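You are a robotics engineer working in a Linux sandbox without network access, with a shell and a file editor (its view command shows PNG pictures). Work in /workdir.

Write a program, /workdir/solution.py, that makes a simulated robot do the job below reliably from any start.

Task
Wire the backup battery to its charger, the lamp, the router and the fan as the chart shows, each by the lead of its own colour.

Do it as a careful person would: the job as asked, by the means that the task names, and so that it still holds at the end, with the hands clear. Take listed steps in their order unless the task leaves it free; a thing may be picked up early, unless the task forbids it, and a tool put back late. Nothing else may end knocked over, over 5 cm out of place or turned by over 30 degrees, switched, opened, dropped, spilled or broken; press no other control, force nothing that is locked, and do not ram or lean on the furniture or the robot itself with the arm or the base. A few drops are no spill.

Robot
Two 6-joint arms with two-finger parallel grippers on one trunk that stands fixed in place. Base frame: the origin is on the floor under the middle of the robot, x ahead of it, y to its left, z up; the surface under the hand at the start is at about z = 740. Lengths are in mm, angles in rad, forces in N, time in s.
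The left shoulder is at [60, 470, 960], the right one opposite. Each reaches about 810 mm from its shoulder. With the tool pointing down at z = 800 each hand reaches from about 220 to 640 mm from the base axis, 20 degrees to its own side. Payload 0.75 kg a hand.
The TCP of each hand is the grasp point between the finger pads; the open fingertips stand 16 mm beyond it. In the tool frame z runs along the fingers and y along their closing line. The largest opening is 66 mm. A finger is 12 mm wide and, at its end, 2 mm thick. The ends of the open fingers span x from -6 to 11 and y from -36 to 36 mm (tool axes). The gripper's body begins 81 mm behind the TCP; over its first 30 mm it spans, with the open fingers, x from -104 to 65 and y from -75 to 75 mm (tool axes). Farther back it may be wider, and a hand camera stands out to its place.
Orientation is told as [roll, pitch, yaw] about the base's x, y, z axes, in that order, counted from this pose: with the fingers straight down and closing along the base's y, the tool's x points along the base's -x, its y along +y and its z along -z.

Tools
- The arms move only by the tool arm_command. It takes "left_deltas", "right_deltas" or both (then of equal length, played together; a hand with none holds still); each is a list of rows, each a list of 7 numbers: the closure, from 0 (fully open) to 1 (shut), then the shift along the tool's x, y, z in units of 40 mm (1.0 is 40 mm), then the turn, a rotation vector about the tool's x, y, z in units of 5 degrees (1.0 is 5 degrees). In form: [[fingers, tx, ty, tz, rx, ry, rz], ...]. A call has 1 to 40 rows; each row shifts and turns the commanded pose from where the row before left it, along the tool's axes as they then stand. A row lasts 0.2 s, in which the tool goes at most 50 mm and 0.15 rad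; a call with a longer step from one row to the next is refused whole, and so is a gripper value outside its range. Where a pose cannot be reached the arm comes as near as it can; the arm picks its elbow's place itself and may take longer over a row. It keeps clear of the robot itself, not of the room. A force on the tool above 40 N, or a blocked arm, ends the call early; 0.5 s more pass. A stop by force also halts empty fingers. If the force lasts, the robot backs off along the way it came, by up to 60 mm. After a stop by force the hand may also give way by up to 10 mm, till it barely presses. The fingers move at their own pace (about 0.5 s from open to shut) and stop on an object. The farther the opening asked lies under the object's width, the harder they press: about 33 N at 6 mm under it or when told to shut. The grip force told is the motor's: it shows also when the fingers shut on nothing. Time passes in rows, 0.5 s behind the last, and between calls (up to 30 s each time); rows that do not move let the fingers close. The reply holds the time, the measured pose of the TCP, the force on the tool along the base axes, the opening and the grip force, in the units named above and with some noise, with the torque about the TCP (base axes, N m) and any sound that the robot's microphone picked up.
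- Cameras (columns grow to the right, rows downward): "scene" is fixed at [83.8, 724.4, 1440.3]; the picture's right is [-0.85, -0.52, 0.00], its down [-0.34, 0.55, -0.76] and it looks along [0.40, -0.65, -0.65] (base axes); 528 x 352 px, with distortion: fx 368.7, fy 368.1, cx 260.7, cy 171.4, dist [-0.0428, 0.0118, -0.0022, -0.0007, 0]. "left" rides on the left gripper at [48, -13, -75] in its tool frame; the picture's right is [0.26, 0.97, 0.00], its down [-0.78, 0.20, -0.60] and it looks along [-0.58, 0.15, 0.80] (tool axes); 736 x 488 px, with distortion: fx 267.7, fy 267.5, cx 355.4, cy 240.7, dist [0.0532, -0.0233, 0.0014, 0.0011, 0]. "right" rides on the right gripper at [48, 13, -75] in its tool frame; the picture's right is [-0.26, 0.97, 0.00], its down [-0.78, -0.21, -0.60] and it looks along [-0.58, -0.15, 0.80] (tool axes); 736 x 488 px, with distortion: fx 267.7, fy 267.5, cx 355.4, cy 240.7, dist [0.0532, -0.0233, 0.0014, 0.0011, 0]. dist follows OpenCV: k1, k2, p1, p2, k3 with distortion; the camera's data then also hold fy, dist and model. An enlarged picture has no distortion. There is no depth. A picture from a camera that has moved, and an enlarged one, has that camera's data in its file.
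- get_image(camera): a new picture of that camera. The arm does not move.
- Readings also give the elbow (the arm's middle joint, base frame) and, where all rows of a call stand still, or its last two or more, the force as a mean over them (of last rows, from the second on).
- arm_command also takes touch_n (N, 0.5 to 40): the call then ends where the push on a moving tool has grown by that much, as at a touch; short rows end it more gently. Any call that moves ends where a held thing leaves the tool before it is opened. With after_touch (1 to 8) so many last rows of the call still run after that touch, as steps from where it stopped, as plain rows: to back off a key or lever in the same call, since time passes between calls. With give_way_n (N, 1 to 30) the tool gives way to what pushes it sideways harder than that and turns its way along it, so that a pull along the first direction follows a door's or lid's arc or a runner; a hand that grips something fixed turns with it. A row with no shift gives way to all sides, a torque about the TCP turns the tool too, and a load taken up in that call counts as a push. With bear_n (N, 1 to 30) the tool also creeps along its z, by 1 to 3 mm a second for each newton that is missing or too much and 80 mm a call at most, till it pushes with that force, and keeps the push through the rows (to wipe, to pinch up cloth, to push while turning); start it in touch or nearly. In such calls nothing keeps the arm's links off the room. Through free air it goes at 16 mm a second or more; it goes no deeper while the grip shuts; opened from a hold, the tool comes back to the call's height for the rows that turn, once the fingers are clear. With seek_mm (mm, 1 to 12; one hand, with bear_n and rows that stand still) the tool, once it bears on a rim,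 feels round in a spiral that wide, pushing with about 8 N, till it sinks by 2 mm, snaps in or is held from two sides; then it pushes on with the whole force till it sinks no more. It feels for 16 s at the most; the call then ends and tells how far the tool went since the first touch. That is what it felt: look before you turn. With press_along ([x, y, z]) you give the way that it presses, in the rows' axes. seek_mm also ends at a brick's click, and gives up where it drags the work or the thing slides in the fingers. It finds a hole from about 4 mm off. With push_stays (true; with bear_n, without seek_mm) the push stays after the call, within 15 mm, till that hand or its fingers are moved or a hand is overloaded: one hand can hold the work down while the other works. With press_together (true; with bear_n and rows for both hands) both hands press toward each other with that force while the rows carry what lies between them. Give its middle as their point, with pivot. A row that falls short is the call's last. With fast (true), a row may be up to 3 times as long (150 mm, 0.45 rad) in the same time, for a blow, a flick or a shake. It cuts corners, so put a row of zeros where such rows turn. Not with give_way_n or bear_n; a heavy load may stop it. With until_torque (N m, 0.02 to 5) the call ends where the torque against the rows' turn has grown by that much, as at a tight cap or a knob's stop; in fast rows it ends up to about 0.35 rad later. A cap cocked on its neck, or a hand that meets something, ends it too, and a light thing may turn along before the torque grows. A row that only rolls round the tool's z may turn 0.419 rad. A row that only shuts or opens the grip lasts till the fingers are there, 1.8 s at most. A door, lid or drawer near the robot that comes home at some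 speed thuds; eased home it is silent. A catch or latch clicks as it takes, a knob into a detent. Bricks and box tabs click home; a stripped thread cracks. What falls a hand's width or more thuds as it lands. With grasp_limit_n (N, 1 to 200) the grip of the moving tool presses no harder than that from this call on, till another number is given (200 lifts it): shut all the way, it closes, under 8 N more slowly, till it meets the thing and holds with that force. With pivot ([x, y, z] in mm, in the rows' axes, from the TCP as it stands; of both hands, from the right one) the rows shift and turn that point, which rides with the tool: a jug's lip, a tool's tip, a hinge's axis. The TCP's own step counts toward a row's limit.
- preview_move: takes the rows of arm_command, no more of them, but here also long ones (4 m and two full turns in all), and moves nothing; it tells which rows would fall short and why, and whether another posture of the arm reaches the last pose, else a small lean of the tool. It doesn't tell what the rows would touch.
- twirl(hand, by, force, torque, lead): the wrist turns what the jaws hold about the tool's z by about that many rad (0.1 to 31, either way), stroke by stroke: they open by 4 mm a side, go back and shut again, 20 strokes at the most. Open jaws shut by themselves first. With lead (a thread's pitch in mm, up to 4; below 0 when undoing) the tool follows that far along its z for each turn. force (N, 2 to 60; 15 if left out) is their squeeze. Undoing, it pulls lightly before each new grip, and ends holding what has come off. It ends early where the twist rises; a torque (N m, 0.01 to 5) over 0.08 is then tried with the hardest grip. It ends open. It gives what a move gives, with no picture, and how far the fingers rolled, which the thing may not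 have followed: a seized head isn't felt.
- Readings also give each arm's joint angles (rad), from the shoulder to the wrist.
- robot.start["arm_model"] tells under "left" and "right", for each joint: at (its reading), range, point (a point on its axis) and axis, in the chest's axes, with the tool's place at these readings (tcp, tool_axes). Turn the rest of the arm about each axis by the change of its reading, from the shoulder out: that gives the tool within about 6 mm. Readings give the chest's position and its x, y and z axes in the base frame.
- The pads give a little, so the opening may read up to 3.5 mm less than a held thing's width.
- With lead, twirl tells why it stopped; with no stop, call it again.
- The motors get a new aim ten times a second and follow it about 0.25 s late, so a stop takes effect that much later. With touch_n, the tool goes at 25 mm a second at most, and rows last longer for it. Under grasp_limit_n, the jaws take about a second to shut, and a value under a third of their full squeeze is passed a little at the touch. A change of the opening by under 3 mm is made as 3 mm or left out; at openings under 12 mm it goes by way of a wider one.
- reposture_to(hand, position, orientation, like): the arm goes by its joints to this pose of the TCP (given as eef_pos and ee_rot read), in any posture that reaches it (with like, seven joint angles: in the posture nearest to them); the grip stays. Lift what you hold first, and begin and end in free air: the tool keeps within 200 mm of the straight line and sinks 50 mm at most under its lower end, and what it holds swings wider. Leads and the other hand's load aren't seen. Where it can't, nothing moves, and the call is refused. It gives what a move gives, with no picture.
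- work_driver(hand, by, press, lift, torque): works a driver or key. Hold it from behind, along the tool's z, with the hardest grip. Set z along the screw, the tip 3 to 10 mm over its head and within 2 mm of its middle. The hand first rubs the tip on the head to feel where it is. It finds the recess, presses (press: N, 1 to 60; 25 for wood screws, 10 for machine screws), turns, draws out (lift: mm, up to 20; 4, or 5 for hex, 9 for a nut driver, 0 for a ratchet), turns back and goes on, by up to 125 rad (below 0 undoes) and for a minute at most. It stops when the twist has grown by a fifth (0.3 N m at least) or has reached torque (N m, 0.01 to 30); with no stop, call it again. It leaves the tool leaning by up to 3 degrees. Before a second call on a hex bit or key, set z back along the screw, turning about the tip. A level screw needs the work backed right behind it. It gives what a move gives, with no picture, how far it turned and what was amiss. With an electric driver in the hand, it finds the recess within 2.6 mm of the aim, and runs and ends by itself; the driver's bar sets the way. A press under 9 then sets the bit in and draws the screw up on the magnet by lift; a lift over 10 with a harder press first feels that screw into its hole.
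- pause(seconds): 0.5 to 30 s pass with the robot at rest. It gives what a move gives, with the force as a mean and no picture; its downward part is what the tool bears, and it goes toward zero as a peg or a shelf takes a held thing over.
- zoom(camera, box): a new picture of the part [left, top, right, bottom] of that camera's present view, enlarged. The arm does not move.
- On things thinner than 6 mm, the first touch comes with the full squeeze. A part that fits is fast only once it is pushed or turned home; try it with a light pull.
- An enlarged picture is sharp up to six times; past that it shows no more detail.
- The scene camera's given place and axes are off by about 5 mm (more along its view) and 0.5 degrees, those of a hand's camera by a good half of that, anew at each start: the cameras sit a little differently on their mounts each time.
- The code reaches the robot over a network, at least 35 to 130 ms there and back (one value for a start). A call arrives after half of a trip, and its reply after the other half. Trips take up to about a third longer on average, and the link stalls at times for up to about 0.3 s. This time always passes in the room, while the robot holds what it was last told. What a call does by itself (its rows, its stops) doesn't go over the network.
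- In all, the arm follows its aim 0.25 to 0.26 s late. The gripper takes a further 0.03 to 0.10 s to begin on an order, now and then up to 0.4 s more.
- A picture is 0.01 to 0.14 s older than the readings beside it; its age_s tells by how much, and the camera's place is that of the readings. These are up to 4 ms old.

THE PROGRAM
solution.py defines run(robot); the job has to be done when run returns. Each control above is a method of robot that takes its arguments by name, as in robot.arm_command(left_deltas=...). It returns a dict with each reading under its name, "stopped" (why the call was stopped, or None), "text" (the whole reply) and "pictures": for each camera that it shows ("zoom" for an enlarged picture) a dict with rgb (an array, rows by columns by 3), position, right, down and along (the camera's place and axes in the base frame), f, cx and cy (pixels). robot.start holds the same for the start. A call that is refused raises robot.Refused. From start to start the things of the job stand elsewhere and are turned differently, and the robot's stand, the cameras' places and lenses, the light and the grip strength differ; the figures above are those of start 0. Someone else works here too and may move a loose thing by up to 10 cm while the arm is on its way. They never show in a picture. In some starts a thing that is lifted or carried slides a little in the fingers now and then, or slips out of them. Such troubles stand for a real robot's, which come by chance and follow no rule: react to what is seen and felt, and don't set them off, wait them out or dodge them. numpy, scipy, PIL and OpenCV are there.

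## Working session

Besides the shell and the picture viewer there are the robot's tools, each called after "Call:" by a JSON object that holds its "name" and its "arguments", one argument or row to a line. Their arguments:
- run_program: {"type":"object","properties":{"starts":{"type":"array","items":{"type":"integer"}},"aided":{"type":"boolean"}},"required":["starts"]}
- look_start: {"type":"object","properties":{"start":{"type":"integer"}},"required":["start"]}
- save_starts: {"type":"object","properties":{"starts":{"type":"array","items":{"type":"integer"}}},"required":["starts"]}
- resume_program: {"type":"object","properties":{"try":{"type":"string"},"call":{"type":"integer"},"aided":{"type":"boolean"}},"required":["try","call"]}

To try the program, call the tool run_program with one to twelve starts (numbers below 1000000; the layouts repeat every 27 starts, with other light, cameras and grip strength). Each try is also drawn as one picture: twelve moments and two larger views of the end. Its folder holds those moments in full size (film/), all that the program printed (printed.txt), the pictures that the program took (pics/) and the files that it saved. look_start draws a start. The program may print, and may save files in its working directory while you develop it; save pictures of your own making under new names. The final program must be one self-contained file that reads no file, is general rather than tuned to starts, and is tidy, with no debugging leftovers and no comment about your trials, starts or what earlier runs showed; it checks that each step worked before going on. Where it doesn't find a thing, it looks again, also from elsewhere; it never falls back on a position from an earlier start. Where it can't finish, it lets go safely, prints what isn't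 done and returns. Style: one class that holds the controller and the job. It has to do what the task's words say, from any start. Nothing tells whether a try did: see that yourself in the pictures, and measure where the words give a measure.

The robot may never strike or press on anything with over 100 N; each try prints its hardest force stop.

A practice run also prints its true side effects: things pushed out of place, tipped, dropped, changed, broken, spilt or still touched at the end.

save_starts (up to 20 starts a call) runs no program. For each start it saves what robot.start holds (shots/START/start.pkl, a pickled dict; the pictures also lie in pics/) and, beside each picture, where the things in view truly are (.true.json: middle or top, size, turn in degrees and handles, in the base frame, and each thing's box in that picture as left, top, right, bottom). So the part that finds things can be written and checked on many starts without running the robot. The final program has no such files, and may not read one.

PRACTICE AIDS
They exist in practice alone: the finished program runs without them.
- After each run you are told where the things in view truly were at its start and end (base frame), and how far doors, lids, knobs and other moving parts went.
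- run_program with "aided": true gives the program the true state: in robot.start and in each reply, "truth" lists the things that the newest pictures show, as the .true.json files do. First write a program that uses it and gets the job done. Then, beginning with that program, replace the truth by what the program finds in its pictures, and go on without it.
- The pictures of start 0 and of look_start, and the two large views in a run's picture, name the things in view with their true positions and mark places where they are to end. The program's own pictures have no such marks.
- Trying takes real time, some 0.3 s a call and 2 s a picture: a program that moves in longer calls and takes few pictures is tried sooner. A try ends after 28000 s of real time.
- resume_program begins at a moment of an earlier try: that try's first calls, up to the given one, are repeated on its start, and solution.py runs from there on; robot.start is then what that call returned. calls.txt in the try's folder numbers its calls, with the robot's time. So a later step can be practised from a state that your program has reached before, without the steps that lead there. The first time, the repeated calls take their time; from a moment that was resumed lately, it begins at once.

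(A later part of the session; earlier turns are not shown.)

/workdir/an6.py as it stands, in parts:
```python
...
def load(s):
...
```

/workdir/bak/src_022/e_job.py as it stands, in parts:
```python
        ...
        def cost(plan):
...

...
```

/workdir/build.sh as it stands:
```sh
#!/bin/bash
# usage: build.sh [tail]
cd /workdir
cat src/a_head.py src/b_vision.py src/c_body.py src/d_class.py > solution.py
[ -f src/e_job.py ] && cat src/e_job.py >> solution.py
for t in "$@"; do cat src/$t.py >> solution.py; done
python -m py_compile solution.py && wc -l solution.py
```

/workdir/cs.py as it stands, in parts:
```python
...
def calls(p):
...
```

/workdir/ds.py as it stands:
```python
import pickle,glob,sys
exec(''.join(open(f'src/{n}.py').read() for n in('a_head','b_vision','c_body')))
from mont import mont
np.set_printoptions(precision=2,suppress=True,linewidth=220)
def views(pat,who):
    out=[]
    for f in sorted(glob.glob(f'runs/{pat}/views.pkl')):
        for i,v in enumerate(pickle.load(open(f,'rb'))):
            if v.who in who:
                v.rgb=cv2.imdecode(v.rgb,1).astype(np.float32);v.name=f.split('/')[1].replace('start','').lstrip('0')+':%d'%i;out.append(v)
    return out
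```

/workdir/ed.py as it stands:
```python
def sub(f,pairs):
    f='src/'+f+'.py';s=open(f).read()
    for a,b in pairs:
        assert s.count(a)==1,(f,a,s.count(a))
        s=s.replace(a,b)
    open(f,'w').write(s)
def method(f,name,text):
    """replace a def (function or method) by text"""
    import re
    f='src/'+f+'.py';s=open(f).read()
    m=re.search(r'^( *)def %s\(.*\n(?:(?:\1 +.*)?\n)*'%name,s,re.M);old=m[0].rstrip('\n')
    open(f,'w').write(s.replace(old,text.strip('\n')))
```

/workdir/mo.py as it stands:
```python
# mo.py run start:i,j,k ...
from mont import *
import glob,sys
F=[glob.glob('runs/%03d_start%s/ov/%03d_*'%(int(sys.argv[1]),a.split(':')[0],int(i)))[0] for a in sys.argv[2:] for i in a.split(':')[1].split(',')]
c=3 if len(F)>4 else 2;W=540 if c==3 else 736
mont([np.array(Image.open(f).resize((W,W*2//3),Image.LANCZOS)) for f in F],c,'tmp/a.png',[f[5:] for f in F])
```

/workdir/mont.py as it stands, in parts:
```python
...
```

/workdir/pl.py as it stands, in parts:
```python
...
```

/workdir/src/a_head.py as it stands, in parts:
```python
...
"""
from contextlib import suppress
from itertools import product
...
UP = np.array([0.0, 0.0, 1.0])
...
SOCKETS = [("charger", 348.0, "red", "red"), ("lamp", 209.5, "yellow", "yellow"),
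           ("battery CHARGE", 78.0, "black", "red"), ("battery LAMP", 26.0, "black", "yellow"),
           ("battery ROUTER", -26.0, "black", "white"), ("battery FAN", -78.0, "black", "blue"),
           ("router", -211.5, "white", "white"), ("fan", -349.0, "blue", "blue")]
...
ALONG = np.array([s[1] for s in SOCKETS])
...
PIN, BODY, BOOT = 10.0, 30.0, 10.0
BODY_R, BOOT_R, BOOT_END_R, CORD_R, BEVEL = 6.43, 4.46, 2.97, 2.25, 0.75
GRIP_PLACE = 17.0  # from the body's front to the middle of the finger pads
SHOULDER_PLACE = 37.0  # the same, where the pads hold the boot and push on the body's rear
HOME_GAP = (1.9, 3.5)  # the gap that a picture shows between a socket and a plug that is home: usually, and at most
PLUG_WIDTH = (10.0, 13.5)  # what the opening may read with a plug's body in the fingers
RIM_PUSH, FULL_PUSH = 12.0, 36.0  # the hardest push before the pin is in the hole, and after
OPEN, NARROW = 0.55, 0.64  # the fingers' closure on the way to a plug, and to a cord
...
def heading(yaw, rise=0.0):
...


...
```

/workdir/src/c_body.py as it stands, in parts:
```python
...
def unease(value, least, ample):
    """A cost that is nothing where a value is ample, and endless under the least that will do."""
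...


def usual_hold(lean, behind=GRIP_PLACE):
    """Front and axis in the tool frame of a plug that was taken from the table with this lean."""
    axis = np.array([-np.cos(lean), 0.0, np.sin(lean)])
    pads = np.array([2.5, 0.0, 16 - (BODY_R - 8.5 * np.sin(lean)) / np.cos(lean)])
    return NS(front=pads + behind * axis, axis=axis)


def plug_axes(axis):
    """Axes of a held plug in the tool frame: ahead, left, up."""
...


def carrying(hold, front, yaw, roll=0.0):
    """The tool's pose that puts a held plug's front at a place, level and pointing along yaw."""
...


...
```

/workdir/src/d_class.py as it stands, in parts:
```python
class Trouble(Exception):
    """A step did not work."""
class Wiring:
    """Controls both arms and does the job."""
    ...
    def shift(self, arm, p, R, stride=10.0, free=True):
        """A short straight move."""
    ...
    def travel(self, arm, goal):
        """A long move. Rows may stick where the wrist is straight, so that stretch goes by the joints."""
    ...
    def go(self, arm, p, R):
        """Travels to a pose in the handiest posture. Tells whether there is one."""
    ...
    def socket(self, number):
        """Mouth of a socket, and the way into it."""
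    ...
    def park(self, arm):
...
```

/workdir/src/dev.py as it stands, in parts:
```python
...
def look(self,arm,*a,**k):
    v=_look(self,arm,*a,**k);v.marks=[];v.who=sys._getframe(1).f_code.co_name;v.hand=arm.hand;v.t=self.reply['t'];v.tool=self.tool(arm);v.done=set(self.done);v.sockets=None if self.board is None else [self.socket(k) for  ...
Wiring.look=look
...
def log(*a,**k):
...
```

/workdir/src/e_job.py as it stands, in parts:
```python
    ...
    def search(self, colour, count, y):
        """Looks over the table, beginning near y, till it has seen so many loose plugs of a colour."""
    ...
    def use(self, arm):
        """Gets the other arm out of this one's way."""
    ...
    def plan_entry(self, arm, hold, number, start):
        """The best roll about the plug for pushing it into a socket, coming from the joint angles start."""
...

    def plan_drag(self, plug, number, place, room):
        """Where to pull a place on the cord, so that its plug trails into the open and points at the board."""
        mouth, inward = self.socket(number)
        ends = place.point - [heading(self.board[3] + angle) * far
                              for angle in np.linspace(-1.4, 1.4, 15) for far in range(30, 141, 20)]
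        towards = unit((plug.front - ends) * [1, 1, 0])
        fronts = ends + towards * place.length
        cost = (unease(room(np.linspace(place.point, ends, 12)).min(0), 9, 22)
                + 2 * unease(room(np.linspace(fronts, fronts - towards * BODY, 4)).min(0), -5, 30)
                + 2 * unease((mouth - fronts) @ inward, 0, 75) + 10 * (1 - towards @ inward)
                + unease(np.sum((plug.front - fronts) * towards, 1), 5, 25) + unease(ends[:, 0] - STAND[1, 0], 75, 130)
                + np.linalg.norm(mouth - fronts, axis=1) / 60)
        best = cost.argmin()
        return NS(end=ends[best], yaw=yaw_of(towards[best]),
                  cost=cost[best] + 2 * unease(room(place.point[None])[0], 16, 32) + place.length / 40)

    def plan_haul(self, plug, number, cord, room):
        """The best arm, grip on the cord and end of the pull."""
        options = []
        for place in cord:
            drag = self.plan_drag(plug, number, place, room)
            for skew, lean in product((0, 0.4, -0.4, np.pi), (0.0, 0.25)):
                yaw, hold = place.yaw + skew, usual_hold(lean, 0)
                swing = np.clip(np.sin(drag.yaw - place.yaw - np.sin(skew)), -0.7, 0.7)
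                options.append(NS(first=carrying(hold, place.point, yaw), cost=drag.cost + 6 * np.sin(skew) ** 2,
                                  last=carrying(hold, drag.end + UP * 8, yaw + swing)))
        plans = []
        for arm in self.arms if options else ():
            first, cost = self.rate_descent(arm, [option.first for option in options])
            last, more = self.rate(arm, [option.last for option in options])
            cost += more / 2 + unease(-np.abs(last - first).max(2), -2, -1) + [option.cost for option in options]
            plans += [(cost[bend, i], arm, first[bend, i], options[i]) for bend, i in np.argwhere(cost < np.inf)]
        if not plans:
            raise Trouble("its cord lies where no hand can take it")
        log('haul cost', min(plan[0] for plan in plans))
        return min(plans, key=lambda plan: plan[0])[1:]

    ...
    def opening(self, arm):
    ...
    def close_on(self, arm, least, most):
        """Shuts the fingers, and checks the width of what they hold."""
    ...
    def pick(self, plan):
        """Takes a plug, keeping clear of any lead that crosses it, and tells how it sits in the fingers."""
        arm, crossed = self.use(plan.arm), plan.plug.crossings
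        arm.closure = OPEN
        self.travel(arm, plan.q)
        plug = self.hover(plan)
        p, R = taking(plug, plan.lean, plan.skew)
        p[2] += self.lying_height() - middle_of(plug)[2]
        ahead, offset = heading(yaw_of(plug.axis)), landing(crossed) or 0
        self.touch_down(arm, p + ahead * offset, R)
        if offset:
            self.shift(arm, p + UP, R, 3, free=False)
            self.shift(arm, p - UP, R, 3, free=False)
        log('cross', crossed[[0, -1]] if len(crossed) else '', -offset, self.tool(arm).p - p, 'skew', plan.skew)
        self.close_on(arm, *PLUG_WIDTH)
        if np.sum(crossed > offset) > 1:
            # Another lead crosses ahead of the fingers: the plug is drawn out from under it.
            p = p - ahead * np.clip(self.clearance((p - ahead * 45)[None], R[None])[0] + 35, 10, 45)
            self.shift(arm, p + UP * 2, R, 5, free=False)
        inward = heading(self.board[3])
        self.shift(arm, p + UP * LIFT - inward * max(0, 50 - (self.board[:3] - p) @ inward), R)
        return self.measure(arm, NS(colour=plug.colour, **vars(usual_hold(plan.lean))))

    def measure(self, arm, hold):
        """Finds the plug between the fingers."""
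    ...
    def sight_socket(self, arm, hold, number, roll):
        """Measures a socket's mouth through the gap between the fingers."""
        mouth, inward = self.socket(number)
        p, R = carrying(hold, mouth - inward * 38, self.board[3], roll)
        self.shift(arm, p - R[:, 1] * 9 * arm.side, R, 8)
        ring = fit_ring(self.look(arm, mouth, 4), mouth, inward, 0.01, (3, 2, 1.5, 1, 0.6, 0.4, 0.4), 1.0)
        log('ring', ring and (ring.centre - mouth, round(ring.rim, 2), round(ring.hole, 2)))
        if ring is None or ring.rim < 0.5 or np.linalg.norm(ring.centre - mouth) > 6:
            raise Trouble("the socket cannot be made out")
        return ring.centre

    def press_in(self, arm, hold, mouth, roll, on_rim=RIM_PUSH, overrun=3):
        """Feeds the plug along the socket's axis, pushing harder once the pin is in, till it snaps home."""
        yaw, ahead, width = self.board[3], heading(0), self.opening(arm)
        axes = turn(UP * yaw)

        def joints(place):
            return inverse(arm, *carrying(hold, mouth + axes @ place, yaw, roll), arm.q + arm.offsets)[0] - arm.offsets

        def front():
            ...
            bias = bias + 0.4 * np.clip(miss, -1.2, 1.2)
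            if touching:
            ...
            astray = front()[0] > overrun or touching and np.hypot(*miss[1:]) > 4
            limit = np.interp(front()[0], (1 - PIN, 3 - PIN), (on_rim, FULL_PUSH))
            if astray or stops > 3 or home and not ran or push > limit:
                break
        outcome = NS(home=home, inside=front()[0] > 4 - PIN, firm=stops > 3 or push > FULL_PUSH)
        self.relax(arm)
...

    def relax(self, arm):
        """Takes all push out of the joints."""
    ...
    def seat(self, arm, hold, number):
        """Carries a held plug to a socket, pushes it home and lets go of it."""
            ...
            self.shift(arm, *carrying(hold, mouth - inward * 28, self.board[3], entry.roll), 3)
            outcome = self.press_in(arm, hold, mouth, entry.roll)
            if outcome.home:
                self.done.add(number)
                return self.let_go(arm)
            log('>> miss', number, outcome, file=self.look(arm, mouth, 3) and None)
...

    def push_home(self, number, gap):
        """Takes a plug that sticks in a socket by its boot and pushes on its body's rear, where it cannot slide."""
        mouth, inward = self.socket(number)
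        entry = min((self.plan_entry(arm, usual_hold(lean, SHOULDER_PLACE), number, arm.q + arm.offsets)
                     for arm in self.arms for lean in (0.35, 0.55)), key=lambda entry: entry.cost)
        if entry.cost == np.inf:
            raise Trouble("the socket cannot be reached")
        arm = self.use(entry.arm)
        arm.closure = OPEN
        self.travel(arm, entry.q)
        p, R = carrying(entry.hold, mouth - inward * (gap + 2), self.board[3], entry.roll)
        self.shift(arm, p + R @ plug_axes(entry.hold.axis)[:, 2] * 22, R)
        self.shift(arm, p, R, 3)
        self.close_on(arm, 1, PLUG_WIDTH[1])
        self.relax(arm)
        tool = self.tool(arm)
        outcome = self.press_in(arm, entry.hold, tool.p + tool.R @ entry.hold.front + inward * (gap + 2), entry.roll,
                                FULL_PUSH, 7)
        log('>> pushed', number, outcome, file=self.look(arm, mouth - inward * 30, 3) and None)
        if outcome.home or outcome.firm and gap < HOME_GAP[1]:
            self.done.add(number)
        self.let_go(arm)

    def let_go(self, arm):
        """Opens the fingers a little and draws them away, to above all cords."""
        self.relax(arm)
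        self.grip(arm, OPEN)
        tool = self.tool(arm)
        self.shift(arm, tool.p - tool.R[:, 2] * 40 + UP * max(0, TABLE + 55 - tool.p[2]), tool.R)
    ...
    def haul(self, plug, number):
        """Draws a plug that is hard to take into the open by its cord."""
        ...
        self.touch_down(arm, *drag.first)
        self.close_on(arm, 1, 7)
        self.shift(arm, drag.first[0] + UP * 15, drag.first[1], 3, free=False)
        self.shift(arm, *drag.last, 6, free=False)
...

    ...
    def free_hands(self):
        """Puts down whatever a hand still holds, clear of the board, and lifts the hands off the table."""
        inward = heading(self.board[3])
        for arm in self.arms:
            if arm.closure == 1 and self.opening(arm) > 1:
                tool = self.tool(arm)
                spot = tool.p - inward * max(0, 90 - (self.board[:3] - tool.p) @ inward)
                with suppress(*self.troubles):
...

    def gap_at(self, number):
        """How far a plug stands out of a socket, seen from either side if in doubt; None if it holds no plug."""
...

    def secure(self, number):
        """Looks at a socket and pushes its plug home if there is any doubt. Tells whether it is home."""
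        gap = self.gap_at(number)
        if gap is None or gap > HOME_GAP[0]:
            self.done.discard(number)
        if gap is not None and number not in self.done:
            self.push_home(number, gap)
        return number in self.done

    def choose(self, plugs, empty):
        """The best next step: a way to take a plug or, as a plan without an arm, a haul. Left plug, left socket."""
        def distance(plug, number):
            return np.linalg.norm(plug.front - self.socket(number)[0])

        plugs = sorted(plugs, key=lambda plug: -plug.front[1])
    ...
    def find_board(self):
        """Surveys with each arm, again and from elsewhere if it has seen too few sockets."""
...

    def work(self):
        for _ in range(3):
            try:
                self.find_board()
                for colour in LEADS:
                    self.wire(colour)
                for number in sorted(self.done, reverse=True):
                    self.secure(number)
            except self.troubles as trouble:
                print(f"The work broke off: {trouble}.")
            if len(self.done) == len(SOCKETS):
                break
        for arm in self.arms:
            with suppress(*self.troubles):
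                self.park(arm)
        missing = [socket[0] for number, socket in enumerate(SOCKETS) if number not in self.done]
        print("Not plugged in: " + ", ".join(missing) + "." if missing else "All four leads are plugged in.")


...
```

```bash
cd /workdir && cat > ps.py <<'E'
import re,glob,sys,numpy as np
# per start: (socket: place before snap, push at snap)
for f in sorted(glob.glob('runs/0%s_*/log.txt'%sys.argv[1])):
    out=[];last=None;k=None;L=open(f).read().split('\n');F=[]
    for i,l in enumerate(L):
        m=re.match(r'== (\d)',l)
        if m:k=m[1]
        m=re.match(r'grip 1\d\.\d (\S+)',l)
        if m:F.append(float(m[1]))
        m=re.match(r'\s+\[\s*(\S+)\s+(\S+)\s+([^\]\s]+)\s*\] push (\S+)',l)
        if m:
            if 'heard: snap' in L[i-1] or 'heard: snap' in L[i-2] and '>>' in L[i-1]: out.append('%s:%.1f>%.1f@%.0f'%(k,last,float(m[1]),float(m[4])))
            last=float(m[1])
    print(f[5:-8],'%.0f'%np.mean(F),' '.join(out))
E
python ps.py '2[1-4]'
```

```text
021_start1 33 2:-4.4>-2.2@22 0:-1.9>-0.1@12 3:-5.2>-3.5@5 1:-4.3>-1.1@16 6:-3.7>-1.3@19 4:-3.6>-1.8@8 5:-4.0>-1.8@9 7:-2.4>-0.2@10
021_start10 33 2:-5.3>-2.4@14 0:-3.0>-1.5@16 3:-4.0>-1.7@18 1:-4.9>-1.9@18 6:-5.0>-1.9@22 4:-4.0>-2.6@27 7:-3.8>-2.6@12 5:-3.5>-1.0@13
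021_start11 28 0:-2.5>0.2@18 2:-4.3>-2.9@14 1:-4.0>-1.5@14 3:-4.8>-2.7@19 6:-3.2>-1.5@14 4:-5.0>-3.3@10 5:-5.2>-2.2@13 7:-4.3>-2.2@16
021_start2 32 0:-2.2>-0.4@12 2:-5.1>-2.9@7 1:-3.3>-1.6@12 3:-3.6>-1.3@16 6:-2.9>-1.1@13 4:-3.1>-1.2@22 7:-5.2>-2.9@15 5:-5.3>-1.9@17
021_start4 29 0:-2.7>-0.7@8 2:-5.6>-2.8@15 1:-1.4>1.0@13 3:-4.5>-2.5@13 4:-3.5>-1.8@8 6:-3.1>-1.5@15 5:-3.5>-2.1@9 7:-3.2>-0.2@20
021_start5 33 2:-5.0>-2.7@13 0:-2.8>-1.8@12 1:-3.7>-1.4@11 3:-5.8>-2.5@12 6:-4.5>-2.2@20 4:-4.3>-2.0@12 7:-4.3>-2.4@10 5:-5.3>-1.4@14
021_start7 33 2:-4.4>-3.8@17 0:-2.5>-1.1@16 1:-3.6>-1.8@13 3:-4.1>-1.1@17 6:-4.8>-2.9@18 4:-4.6>-2.9@17 5:-2.5>-0.8@18 7:-3.1>-2.0@16
021_start8 33 2:-6.1>-2.8@14 0:-4.7>-2.1@6 1:-4.7>-3.0@14 3:-3.7>-2.0@9 6:-3.4>-1.8@8 4:-4.7>-2.8@12 7:-2.3>-1.1@18 5:-5.7>-3.6@13
022_start13 32 0:-3.4>-1.1@13 2:-4.4>-2.6@18 1:-2.4>-0.4@10 6:-3.1>-1.8@7 4:-3.6>-1.2@12 5:-4.9>-2.2@17 7:-2.9>-0.5@8
022_start14 33 2:-5.1>-2.8@9 0:-3.8>-2.0@10 3:-3.9>-1.2@13 1:-4.0>-0.2@20 6:-3.8>-1.8@16 4:-3.8>-2.2@15 5:-3.1>-1.2@11
022_start15 33 2:-6.9>-3.7@15 0:-3.4>-2.1@14 3:-5.8>-1.6@14 1:-4.0>-1.5@17 6:-3.5>-2.4@16 4:-3.9>-2.1@9 7:-3.5>-2.3@8 5:-3.5>-1.5@18
022_start18 33 2:-6.0>-2.9@11 0:-2.2>-0.8@10 1:-4.0>-1.4@19 3:-3.6>-2.3@11 6:-2.6>-1.0@11 4:-4.1>-2.3@12 7:-4.4>-3.3@16 5:-5.1>-1.8@19
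022_start19 33 2:-4.6>-2.4@9 0:-4.3>-2.0@17 1:-3.3>-1.2@8 3:-5.8>-3.0@12 6:-3.5>-2.5@12 4:-4.1>-2.1@8 5:-3.9>-1.9@14 7:-2.9>-1.1@17
022_start20 33 2:-3.3>-1.3@7 0:-2.5>-0.8@9 3:-4.8>-0.9@15 1:-3.0>-0.8@15 6:-5.2>-2.1@16 4:-3.5>-1.6@12 7:-4.4>-2.3@14
023_start13 32 0:-2.5>-1.8@14 2:-5.1>-3.5@16 1:-3.0>-0.7@11 3:-4.8>-2.3@21 6:-3.4>-2.9@4 4:-4.8>-1.7@12 5:-3.0>-1.3@15 7:-2.4>-0.5@12
023_start14 33 2:-5.4>-3.5@8 0:-2.5>-0.9@11 3:-5.1>-2.1@12 1:-3.7>-0.6@16 6:-2.8>-1.4@16 4:-5.4>-2.4@15 5:-3.0>-2.5@11
023_start20 33 2:-5.1>-2.0@10 0:-2.4>-1.3@11 3:-3.0>-1.4@10 1:-2.6>1.0@16 6:-2.8>-1.1@19 4:-5.2>-2.9@14 7:-3.7>-1.9@14 5:-5.0>-2.7@8
023_start21 31 2:-3.5>-1.8@13 0:-3.7>-1.6@15 3:-3.8>-1.9@11 1:-3.6>-0.7@17 6:-3.3>-1.2@20 4:-4.3>-3.1@13 7:-3.5>-2.0@16 5:-3.8>-1.7@10
023_start23 31 2:-4.3>-2.8@16 0:-2.8>-1.3@7 3:-4.4>0.5@25 1:-5.0>-1.4@16 6:-3.9>-2.2@9 4:-4.8>-3.0@18 7:-3.9>-2.4@10 5:-0.8>1.1@17
023_start24 33 2:-4.7>-2.5@14 0:-3.7>-1.9@16 1:-3.3>-1.6@12 3:-5.6>-2.8@10 6:-4.0>-2.7@13 4:-4.8>-2.6@14 5:-3.3>-1.5@10 7:-4.2>-3.0@18
024_start13 32 0:-3.1>-1.8@15 2:-3.5>-1.3@18 1:-2.5>0.1@11 3:-3.4>-1.3@25 6:-4.4>-1.8@7 4:-3.3>-0.4@13 5:-4.6>-1.6@16 7:-2.1>-1.1@11
024_start14 33 2:-4.1>-2.6@9 0:-3.7>-1.6@12 3:-3.1>-1.1@14 1:-3.9>-0.9@18 6:-5.0>-2.1@15 4:-4.1>-2.1@14 5:-2.8>-1.4@10 7:-2.0>-0.2@13
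024_start21 31 2:-4.0>-2.6@11 0:-1.4>-0.2@17 3:-2.7>-1.0@11 1:-2.3>-0.5@16 4:-3.7>-1.9@18 6:-3.4>-1.8@19 5:-2.7>-1.3@10 7:-3.8>-2.2@16
024_start23 31 2:-4.4>-2.8@14 0:-3.1>-1.7@8 3:-5.6>-2.6@18 1:-3.5>-1.2@11 6:-4.4>-2.1@7 4:-5.6>-1.9@18 7:-3.9>-1.3@11 5:-2.6>-0.7@18
024_start25 33 0:-3.0>-0.9@6 2:-4.6>-2.2@14 4:-3.9>-1.7@15 6:-4.3>-1.7@21 5:-4.0>-2.7@8 7:-4.3>-3.1@11
024_start26 33 2:-3.6>-1.9@17 0:-3.6>-1.8@9 1:-3.1>-1.4@12 3:-3.8>-2.4@14 6:-4.6>-1.7@11 4:-3.9>-0.4@9 7:-5.4>-3.8@7 5:-4.8>-2.1@17
024_start7 33 2:-3.7>-1.9@19 0:-3.1>-1.4@14 1:-2.8>-0.9@13 3:-4.8>-3.5@13 6:-3.0>-1.1@19 4:-2.6>-1.0@19 5:-2.8>-0.9@17 7:-5.3>-2.5@17
```

```bash
cd /workdir && for s in 13 21 23 26; do echo "--- $s"; python pl.py 24 $s | grep -B6 -A1 -E '^The|stopped in row (.. |[5-9] )' | cut -c1-170; done; python - <<'E'
import pickle,numpy as np
np.set_printoptions(precision=2,suppress=True,linewidth=200)
C=pickle.load(open('/workdir/runs/024_start26/calls.pkl','rb'))
for i,c in enumerate(C):
    if not c['ran']:
        for d in C[i-1:i+2]: print(d['t'],d['hand'],d['who'],d['p'],d['F'],d['q0'],d['q'],d['aim'])
E
```

```text
--- 13
haul left t 153.6 [435.29 84.5 745.28] [ 1. 0.06 -0. ] [342.47 76.4 755.51] [274. 18.35 763.51] [0.95 0.63 1.47 0. 1.04 1.11]
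down [2.16 0.88 0.91 0.81]
grip 2.0 31.8
== 2 red left t 187.7 [363.23 44.53 746.59] [ 0.99 0.12 -0. ] 0.55 1.5 [ 1.19 0.65 1.53 2.46 -0.93 -1.42]
hover [362.27 43.34 746.86] moved [-0.95 -1.19 0.33] 0.94
down [11.57 11.6 8.19 8.4 ]
The red lead: something lies under the fingers.
== 2 red left t 228.1 [363.6 43.87 746.09] [0.99 0.12 0. ] 0.35 6.1 [ 1.11 0.66 1.45 -0.41 0.95 1.46]
--
grip 11.6 31.9
held [-13.86 0.78 20.52] change [1.02 0.78 0.32] [ 1. -0.01 -0.01] 0.92
entry 1.2 0.3 [ 0.83 0.71 1.43 -0.2 0.47 0.94]
held [-14.33 0.74 20.04] change [ 0.2 -0.04 0.63] [ 1. -0. 0.05] 0.95
ring [-0.29 0.07 -0.02] 1.0 0.61
   SNAP -0.4(-0.0,0.4)13/31
>> t=572 stopped in row 5 (right hand): the force on the tool passed its limit at 40 N (the readings are from after the stop); the commanded pose is now the measured one
   -0.5(0.1,0.5)12/11
--- 21
cross [-103. -102.] 0 [ 0.79 0.55 -0.81] skew -0.0
grip 11.2 31.5
held [-10.3 1.44 23.04] change [-1.57 1.44 0.86] [ 1. -0.01 -0.02] 0.9
entry 0.2 0.0 [ 0.85 0.36 2.19 1.8 -0.52 -1.07]
held [-10.23 1.43 23.06] change [-0.05 -0.01 -0.06] [ 1. -0. -0.] 0.86
ring [-1.08 0.33 -0.39] 0.07 0.99
The white lead: the socket cannot be made out.
== 4 white right t 408.4 [ 370.32 -166.29 747.52] [ 0.94 -0.34 -0.01] 0.55 5.1 [ 1.07 0.45 1.91 2.38 -0.85 -1.19]
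--- 23
down [1.9 1.79 1.56 1.49]
cross [-79. -26.] 0 [ 1.9 -0.09 1.49] skew 0.25
grip 11.7 30.6
held [-7.22 1.05 25.18] change [-2.7 1.05 -4.74] [ 0.97 0. -0.25] 0.76
entry 1.4 0.5 [ 0.99 0.74 1.58 2. -1.03 -1.66]
held [-7.54 1.02 25.56] change [ 0.49 -0.04 -0.03] [ 1. -0. 0.] 0.62
The yellow lead: another lead is caught in the fingers.
== 3 yellow left t 275.5 [449.7 98.62 747.13] [ 0.82 0.57 -0.01] 0.55 8.0 [ 1. 0.81 1.22 -0.59 1.2 1.85]
--
grip 11.5 31.2
held [-11.84 1.11 22.66] change [-0.07 1.11 -0.17] [ 1. 0.01 -0.01] 0.95
entry 2.0 -0.4 [ 0.97 0.82 1.27 -0.54 0.47 1.47]
held [-11.56 1.03 22.25] change [-0.46 -0.07 0.2 ] [1. 0. 0.] 0.98
ring [ 1.48 -0.75 -0.61] 1.0 0.76
   SNAP -2.6(0.2,0.5)18/34
>> t=335 stopped in row 5 (left hand): the force on the tool passed its limit at 40 N (the readings are from after the stop); the commanded pose is now the measured one
   -1.8(-0.1,0.1)16/4
--- 26
ring [-0.47 0.06 -0.15] 1.0 0.31
   SNAP -0.4(-0.0,0.2)10/27
haul cost 14.648973503205653
haul right t 447.9 [ 395.06 -138.55 746.7 ] [ 0.97 -0.24 -0.01] [ 328.78 -204.85 755.77] [ 302.07 -330.64 763.77] [ 0.78 0.35 1.97 -0. 0.82 -1.88]
down [ 3.14 1.49 -0.15 -0.26 -0.29]
grip 2.0 33.1
>> t=479 stopped in row 24 (right hand): the force on the tool passed its limit at 40 N (the readings are from after the stop); the commanded pose is now the measured one
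The white lead: stopped in row 24 (right hand): the force on the tool passed its limit at 40 N (the readings are from after the stop); the commanded pose is now the measu
== 4 white right t 493.6 [ 385.15 -140.24 747.27] [ 0.78 0.62 -0. ] 0.35 3.2 [ 0.82 0.37 1.98 -0.12 0.45 0.24]
473.3 right ['follow', 'shift', 'haul', 'wire'] [ 329.14 -205.08  770.27] [ 6.8  7.2 -6.6] [ 0.78  0.5   1.98  0.01  0.65 -1.98] [ 0.78  0.46  1.99  0.01  0.68 -1.98] [ 0.78  0.42  1.99  0.01  0.69 -1.98]
478.6 right ['follow', 'shift', 'haul', 'wire'] [ 340.3  -293.01  786.38] [ 5.4  3.  -1.5] [ 0.78  0.46  1.99  0.01  0.68 -1.98] [ 0.57  0.27  2.28 -0.    0.44 -1.64] [ 0.52  0.25  2.38  0.01  0.47 -1.54]
479.8 right ['follow', 'shift', 'free_hands', 'wire'] [ 340.08 -292.6   786.39] [5.8 2.6 0. ] [ 0.57  0.27  2.28 -0.    0.44 -1.64] [ 0.57  0.27  2.28 -0.    0.44 -1.64] [ 0.56  0.24  2.28  0.    0.44 -1.65]
```

```bash
cd /workdir && ls runs/024_start26/ov | grep -E '_4[3-9][0-9]\.|_50[0-9]' | tr '\n' ' '; echo; ls runs/024_start21/ov | grep -E '_3[6-9][0-9]\.' | tr '\n' ' '; echo;  ls runs/024_start13/ov | grep -E '_1[4-9][0-9]\.|_2[0-3][0-9]' | tr '\n' ' '; python pl.py 24 26 '== 6' 30 | cut -c1-150 | grep -E '==|haul'; python pl.py 24 21 | grep -E '^==|^ring' | cut -c1-100
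```

```text
041_search_r_439.jpg 042_haul_r_443.jpg 043_haul_r_445.jpg 044_haul_r_447.jpg 045_search_r_493.jpg 046_hover_r_500.jpg 
040_hover_r_369.jpg 041_measure_r_385.jpg 042_measure_r_388.jpg 043_sight_socket_r_391.jpg 
021_search_l_144.jpg 022_haul_l_149.jpg 023_haul_l_151.jpg 024_haul_l_153.jpg 025_search_l_185.jpg 026_search_l_187.jpg 027_hover_l_199.jpg 028_search_l_225.jpg 029_search_l_228.jpg 030_hover_l_235.jpg == 6 white right t 374.5 [ 465. -337.24 746.63] [ 0.92 0.39 -0.01] 0.35 6.9 [ 0.3 0.28 2.14 0.09 0.38 -0.18]
haul cost 14.648973503205653
haul right t 447.9 [ 395.06 -138.55 746.7 ] [ 0.97 -0.24 -0.01] [ 328.78 -204.85 755.77] [ 302.07 -330.64 763.77] [ 0.78 0.35 1.97 -0. 0.82 -1.88]
== 4 white right t 493.6 [ 385.15 -140.24 747.27] [ 0.78 0.62 -0. ] 0.35 3.2 [ 0.82 0.37 1.98 -0.12 0.45 0.24]
== 7 blue right t 567.3 [ 438.5 -436.47 745.76] [ 1. -0.06 -0.01] 0.65 8.4 [ 0.18 0.16 2.53 0.69 -0.23 -0.49]
== 2 red left t 76.0 [359.41 -54.29 745.64] [ 1. -0.07 -0.01] 0.55 8.2 [ 1.25 0.87 1.1 -0.6 1.02 1.4
ring [ 0.4 1.19 -0.64] 0.72 0.92
== 0 red left t 140.8 [378.52 254.84 746.36] [ 0.99 -0.12 -0.01] 0.55 1.4 [ 0.8 0.2 2.38 1.92 -0.36 
ring [-1.1 1.57 -0.15] 0.78 0.54
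== 3 yellow left t 221.4 [329.6 23.78 746.38] [ 0.83 -0.56 -0.01] 0.45 5.7 [ 1.13 0.51 1.77 -0.46 0.
ring [ 0.03 1.26 -0.6 ] 1.0 0.72
== 1 yellow left t 282.0 [442.84 189.41 746.74] [ 0.99 -0.16 -0.01] 0.55 2.0 [ 0.79 0.39 2.03 2.25 -
ring [-1.87 2.56 -0.61] 0.6 0.79
== 6 white right t 358.2 [ 401.83 -340.83 746.77] [ 1. 0.06 -0.01] 0.65 4.6 [ 0.55 0.14 2.55 1.14 -0
ring [-1.08 0.33 -0.39] 0.07 0.99
== 4 white right t 408.4 [ 370.32 -166.29 747.52] [ 0.94 -0.34 -0.01] 0.55 5.1 [ 1.07 0.45 1.91 2.38
ring [-0.47 0. 0.48] 1.0 0.93
== 6 white right t 480.9 [ 421.86 -216.47 747.03] [ 0.99 -0.11 -0.01] 0.45 4.4 [ 0.8 0.37 2.02 -0.68
ring [ 0.21 0.91 -0.94] 1.0 0.53
== 5 blue right t 541.9 [ 480.76 -106.1 746.81] [ 0.96 -0.26 -0.01] 0.55 9.1 [ 0.93 0.71 1.41 -0.66 
ring [0.05 0.79 0.15] 0.89 0.92
== 7 blue right t 599.1 [ 439.58 -421.64 745.63] [ 0.99 -0.12 -0.01] 0.65 2.1 [ 0.27 0.17 2.5 1.02 -
ring [ 0.81 0.13 -1.08] 0.89 0.82
```

```bash
cd /workdir && python mo.py 24 26:41,43,45 21:43 13:23,26,27,29,30
```

```text
(no output)
```

View /workdir/tmp/a.png

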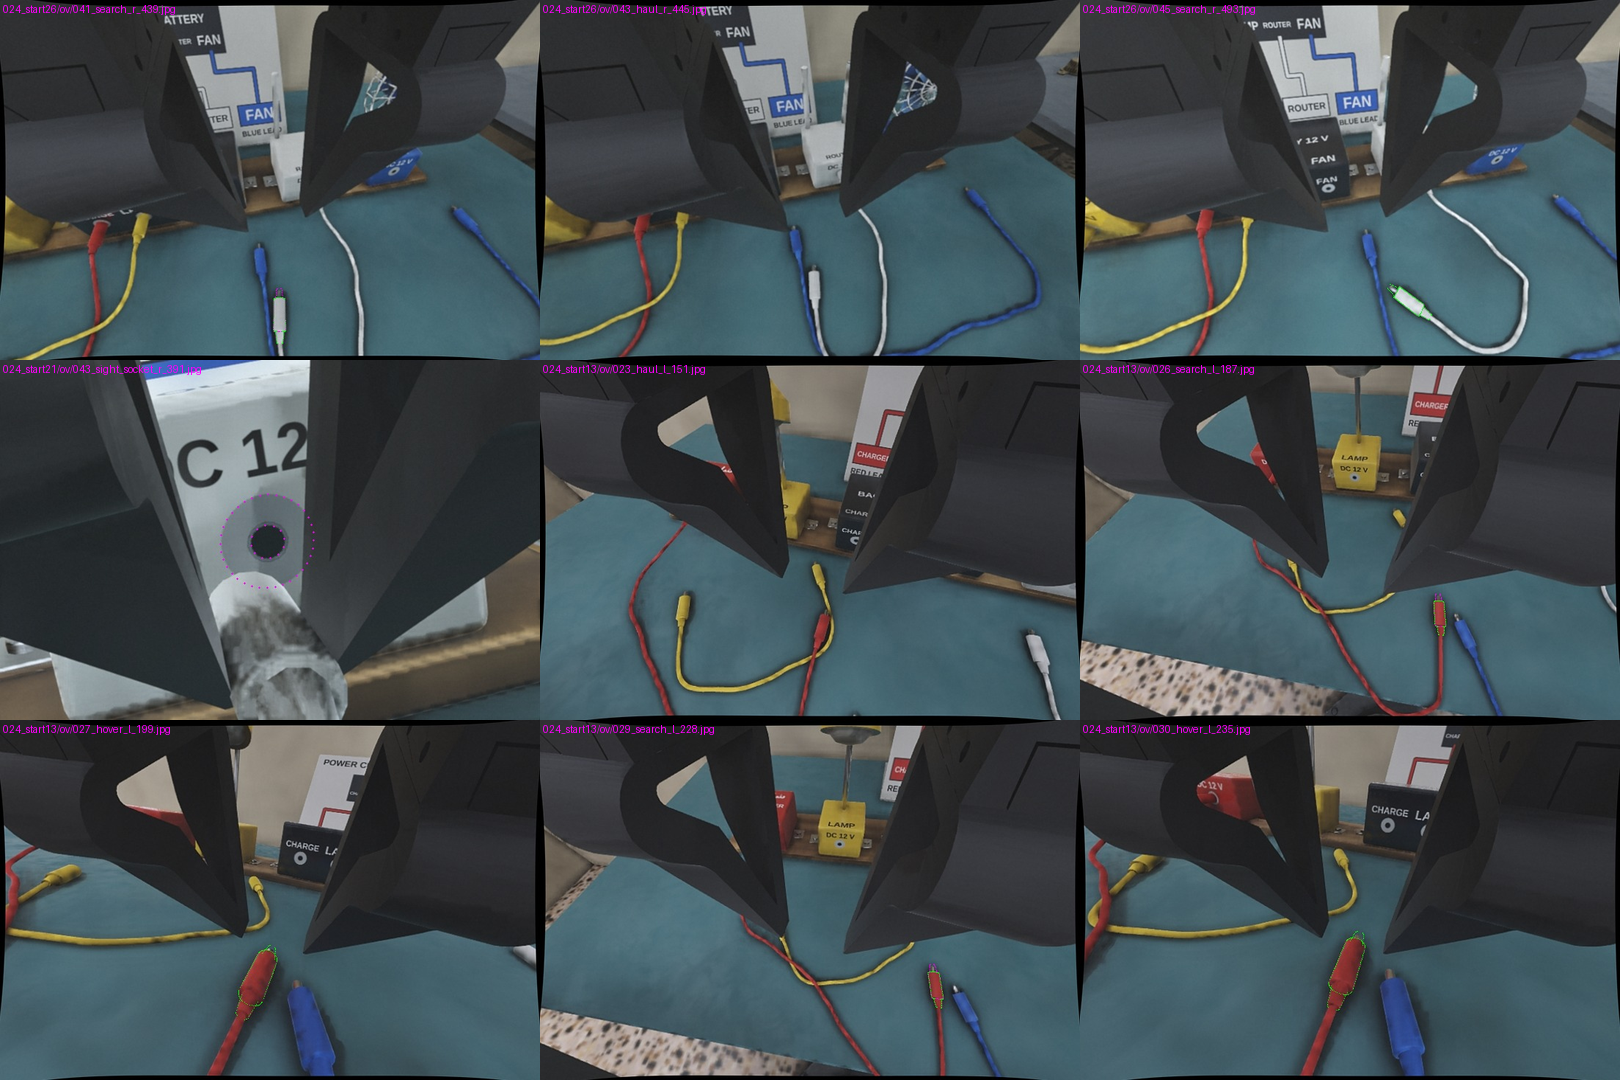

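```bash
cd /workdir && cp -r src bak/src_024 && grep -c '^haul [lr]' runs/024*/log.txt; cat src/t5.py; cat hv.py; grep -n 'self.done' src/*.py | cut -c1-150
```

```text
runs/024_start13/log.txt:1
runs/024_start14/log.txt:13
runs/024_start21/log.txt:0
runs/024_start23/log.txt:1
runs/024_start25/log.txt:0
runs/024_start26/log.txt:1
runs/024_start7/log.txt:1


# ---- experiment: stop the first presses early
_pi=Wiring.press_in
def press_in(self,arm,hold,mouth,roll,*a):
    if a: return _pi(self,arm,hold,mouth,roll,*a)
    return _pi(self,arm,hold,mouth,roll,12,-5.5)
Wiring.press_in=press_in
HOME_GAP=(1.6,4.5)
from ds import *
import time
exec(open('src/d_class.py').read()+open('src/e_job.py').read())
log=print
ims=[]
for r,s,ii,c,n in eval(sys.argv[1]):
    V=[v for v in views('%03d_start%d'%(r,s),['search','haul']) if int(v.name.split(':')[1]) in ii];v=V[0]
    st=pickle.load(open('shots/%d/start.pkl'%(s%27),'rb'))
    W=Wiring(NS(start=st,Refused=KeyError))
    W.board=np.r_[(v.sockets[3][0]+v.sockets[4][0])/2,yaw_of(v.sockets[0][1])];W.done=v.done
    P=[p for v in V for p in W.loose_plugs(v,c,(160,v.tool.p[1]-280),(660,v.tool.p[1]+280)) if p.match>.7];plug=min(P,key=lambda p:np.linalg.norm(p.front-W.socket(n)[0]))
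    t=time.time();cord,room=table_map(V,plug,W.lying_height())
    low=plug.front[:2]-[330,230]
    im=np.max([top_view(v,low,low+459.5,W.lying_height()) for v in V],0)
    g=np.stack(np.meshgrid(np.arange(460),np.arange(460),indexing='ij'),-1)+low
    im=(im*(0.7+np.minimum(room(g),30)[...,None]/50)).clip(0,255).astype(np.uint8)
    I=lambda x:tuple(int(a) for a in (x[:2]-low)[::-1])
    for q in cord: cv2.line(im,I(q.point),I(q.point+5*heading(q.yaw)),(0,255,0),1)
    try:
        arm,q,d=W.plan_haul(plug,n,cord,room);print(s,arm.hand,d.first[0],d.last[0],time.time()-t)
        for (a,A),col in ((d.first,(255,0,255)),(d.last,(255,128,0))):
            for sg in(1,-1): cv2.line(im,I(a+A@[-6,12*sg,16]),I(a+A@[11,12*sg,16]),col,2)
    except Trouble as e: print(s,e)
    ims.append(im[::-1,::-1])
mont(ims,3,'tmp/a.png',['']*len(ims))
src/d_class.py:18:        self.done = set()
src/d_class.py:86:        plugs = [np.array([(-BODY - BOOT, -BODY_R, -BODY_R), (0, BODY_R, BODY_R)]) + [0, ALONG[k], 0] for k in self.done]
src/dev.py:9:    v=_look(self,arm,*a,**k);v.marks=[];v.who=sys._getframe(1).f_code.co_name;v.hand=arm.hand;v.t=self.reply['t'];v.tool=self.tool(arm);v
src/e_job.py:4:        seated = [unit(mouth - inward * BODY / 2 - view.p) for mouth, inward in map(self.socket, self.done)]
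src/e_job.py:76:        between = sum((ALONG[k] - along) * (ALONG[k] - ALONG[number]) < 0 for k in self.done)
src/e_job.py:266:                self.done.add(number)
src/e_job.py:296:            self.done.add(number)
src/e_job.py:342:            empty = [k for k, socket in enumerate(SOCKETS) if socket[3] == colour and k not in self.done]
src/e_job.py:395:            self.done.discard(number)
src/e_job.py:396:        if gap is not None and number not in self.done:
src/e_job.py:398:        return number in self.done
src/e_job.py:435:                for number in sorted(self.done, reverse=True):
src/e_job.py:439:            if len(self.done) == len(SOCKETS):
src/e_job.py:444:        missing = [socket[0] for number, socket in enumerate(SOCKETS) if number not in self.done]
```

```bash
cd /workdir && python - <<'E'
from ed import *
sub('a_head',[("from contextlib import suppress","from contextlib import contextmanager, suppress"),
("SHOULDER_PLACE = 37.0  # the same, where the pads hold the boot and push on the body's rear",
 "BOOT_GRIP = (41.5, 13.0)  # the same with the pads against the body's rear, and how far the fingertips reach under it"),
("RIM_PUSH, FULL_PUSH = 12.0, 36.0  # the hardest push before the pin is in the hole, and after",
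 "BODY_PUSH, BOOT_PUSH = (12.0, 32.0), (44.0, 44.0)  # the hardest push before the pin is in the hole, and after")])
sub('d_class',[("        self.done = set()\n","        self.filled = set()  # the sockets that hold a plug\n        self.home = set()  # those whose plug is all the way in\n"),
("""        plugs = [np.array([(-BODY - BOOT, -BODY_R, -BODY_R), (0, BODY_R, BODY_R)]) + [0, ALONG[k], 0] for k in self.done]
""","""        plugs = [PLUG_BOX + [0, ALONG[k], 0] for k in self.filled]
""")])
sub('a_head',[("GRIP_PLACE = 17.0","PLUG_BOX = np.array([(-BODY - BOOT, -BODY_R, -BODY_R), (0, BODY_R, BODY_R)])\nGRIP_PLACE = 17.0")])
sub('dev',[("set(self.done)","set(self.filled)")])
sub('c_body',[("def usual_hold(lean, behind=GRIP_PLACE):","def usual_hold(lean, behind=GRIP_PLACE, depth=BODY_R):"),("16 - (BODY_R - 8.5","16 - (depth - 8.5"),
 ('of a plug that was taken from the table with this lean.','of a level plug that was taken with this lean.')])
sub('e_job',[("map(self.socket, self.done)","map(self.socket, self.filled)"),("< 0 for k in self.done)","< 0 for k in self.filled)"),
("ring.rim < 0.5 or","ring.rim + ring.hole < 0.8 or"),
("def press_in(self, arm, hold, mouth, roll, on_rim=RIM_PUSH, overrun=3):","def press_in(self, arm, hold, mouth, roll, limits, overrun):"),
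("(on_rim, FULL_PUSH))","limits)"),
("if astray or stops > 3 or home and not ran or push > limit:","if astray or home and not ran or push > limit:"),
("firm=stops > 3 or push > FULL_PUSH)","firm=push > limits[1])"),
("""            outcome = self.press_in(arm, hold, mouth, entry.roll)
            if outcome.home:
                self.done.add(number)
""","""            outcome = self.press_in(arm, hold, mouth, entry.roll, BODY_PUSH, 3)
            if outcome.home:
                self.filled.add(number)
                self.home.add(number)
"""),
("        self.close_on(arm, 1, 7)\n","        self.close_on(arm, -1, 7)\n"),
("""        for place in cord:
            drag = self.plan_drag(plug, number, place, room)
""","""        for i, place in enumerate(cord):
            drag = self.plan_drag(plug, number, cord[i:], room)
"""),
('''    def plan_drag(self, plug, number, place, room):
        """Where to pull a place on the cord, so that its plug trails into the open and points at the board."""
        mouth, inward = self.socket(number)
''','''    def plan_drag(self, plug, number, cord, room):
        """Where to pull the first of some places on a cord, so that its plug trails into the open, facing the board."""
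        place, (mouth, inward) = cord[0], self.socket(number)
'''),
("""        best = cost.argmin()
        return NS(end""","""        for far_end in (self.socket(k)[0] - inward * (BODY + BOOT) for k in self.filled if SOCKETS[k][3] == plug.colour):
            tether = max(np.linalg.norm([place.point, far_end] - bend.point, axis=1).sum() for bend in cord)
            cost += unease(tether - np.linalg.norm(ends - far_end, axis=1), 0, 25)
        best = cost.argmin()
        return NS(end"""),
])
method('e_job','push_home','''
    def push_home(self, number, gap):
        """Takes a plug that sticks in a socket by its boot and pushes on its body's rear, where it cannot slide."""
        mouth, inward = self.socket(number)
        entry = min((self.plan_entry(arm, usual_hold(lean, *BOOT_GRIP), number, arm.q + arm.offsets)
                     for arm in self.arms for lean in (0.2, 0.35, 0.5)), key=lambda entry: entry.cost)
        if entry.cost == np.inf:
            raise Trouble("the socket cannot be reached")
        arm, stroke = self.use(entry.arm), inward * (gap + 3)
        arm.closure = OPEN
        self.travel(arm, entry.q)
        p, R = carrying(entry.hold, mouth - stroke, self.board[3], entry.roll)
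        self.shift(arm, p + R @ plug_axes(entry.hold.axis)[:, 2] * 28, R)
        self.shift(arm, p, R, 3)
        log('boot', arm.hand, entry.hold.axis, entry.roll, entry.q, self.tool(arm).p - p, file=self.look(arm, mouth - inward * 35, 3) and None)
        self.close_on(arm, 1, PLUG_WIDTH[1])
        self.relax(arm)
        log(end='', file=self.look(arm, mouth - inward * 35, 3) and None)
        tool = self.tool(arm)
        droop = (1.5, 4, 0)[self.setbacks % 3] * (gap > HOME_GAP[1])
        goal = tool.p + tool.R @ entry.hold.front + stroke + UP * droop
        outcome = self.press_in(arm, entry.hold, goal, entry.roll, BOOT_PUSH, 7)
        log('>> pushed', number, outcome, file=self.look(arm, mouth - inward * 30, 3) and None)
        self.let_go(arm)
        if not (outcome.home or outcome.firm and gap < HOME_GAP[1]):
            raise Trouble("the plug does not go home")
        self.home.add(number)
''')
method('e_job','wire','''
    @contextmanager
    def attempt(self, subject):
        """Tells of a step that fails, and gets the hands ready for another go."""
        try:
            yield
        except self.troubles as trouble:
            print(f"{subject}: {trouble}.")
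            self.setbacks += 1
            self.free_hands()

    def wire(self, colour):
        """Plugs in whichever ends of a lead are loose."""
        for _ in range(8):
            empty = [k for k, socket in enumerate(SOCKETS) if socket[3] == colour and k not in self.filled]
            if not empty:
                return
            with self.attempt(f"The {colour} lead"):
                plugs = self.search(colour, len(empty), np.mean([self.socket(k)[0][1] for k in empty]))
                if len(plugs) < len(empty) and any(map(self.secure, empty)):
                    continue
                if not plugs:
                    self.setbacks += 1
                    return print(f"The {colour} lead: no loose plug is to be seen.")
                plan = self.choose(plugs, empty)
                self.tried.append(plan)
                if plan.arm:
                    log('==', plan.number, colour, plan.arm.hand, 't', self.reply['t'], plan.plug.front, plan.plug.axis, round(plan.lean, 2), round(plan.cost, 1), plan.q)
                    self.seat(plan.arm, self.pick(plan), plan.number)
                else:
                    self.haul(plan.plug, plan.number)
''')
method('e_job','secure','''
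    def secure(self, number):
        """Looks at a socket and pushes its plug home if there is any doubt. Tells whether it holds one."""
        gap = self.gap_at(number)
        if gap is None or gap > HOME_GAP[0]:
            self.home.discard(number)
        if gap is None:
            self.filled.discard(number)
            return False
        self.filled.add(number)
        if number not in self.home:
            self.push_home(number, gap)
        return True
''')
method('e_job','work','''
    def work(self):
        for _ in range(4):
            with self.attempt("The board"):
                self.find_board()
                for colour in LEADS:
                    self.wire(colour)
            for number in sorted(self.filled, reverse=True):
                with self.attempt(f"The {SOCKETS[number][0]} socket"):
                    self.secure(number)
            if len(self.home) == len(SOCKETS):
                break
        for arm in self.arms:
            with suppress(*self.troubles):
                self.park(arm)
        missing = [socket[0] for number, socket in enumerate(SOCKETS) if number not in self.home]
        print("Not plugged in: " + ", ".join(missing) + "." if missing else "All four leads are plugged in.")
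''')
sub('e_job',[('''        inward = heading(self.board[3])
        for arm in self.arms:
            if arm.closure == 1 and self.opening(arm) > 1:
                tool = self.tool(arm)
''','''        for arm in self.arms:
            if arm.closure == 1 and self.opening(arm) > 1:
                tool, inward = self.tool(arm), heading(self.board[3])
''')])
E
cat > src/t5.py <<'E'


# ---- experiment: stop the first presses early
_pi=Wiring.press_in
def press_in(self,arm,hold,mouth,roll,limits,overrun):
    return _pi(self,arm,hold,mouth,roll,limits,overrun if overrun>3 else -5.5)
Wiring.press_in=press_in
LEADS=("red","yellow")
def work(self):
    self.find_board()
    for c in ("red","yellow"): self.wire(c)
    for _ in range(2):
        for k in self.filled-self.home:
            with self.attempt('The socket'): self.secure(k)
    print('DONE',self.home)
    for arm in self.arms: self.park(arm)
Wiring.work=work
E
sed -i '/^LEADS=/d' src/t5.py; ./build.sh t5 dev
```

```text
1364 solution.py
```

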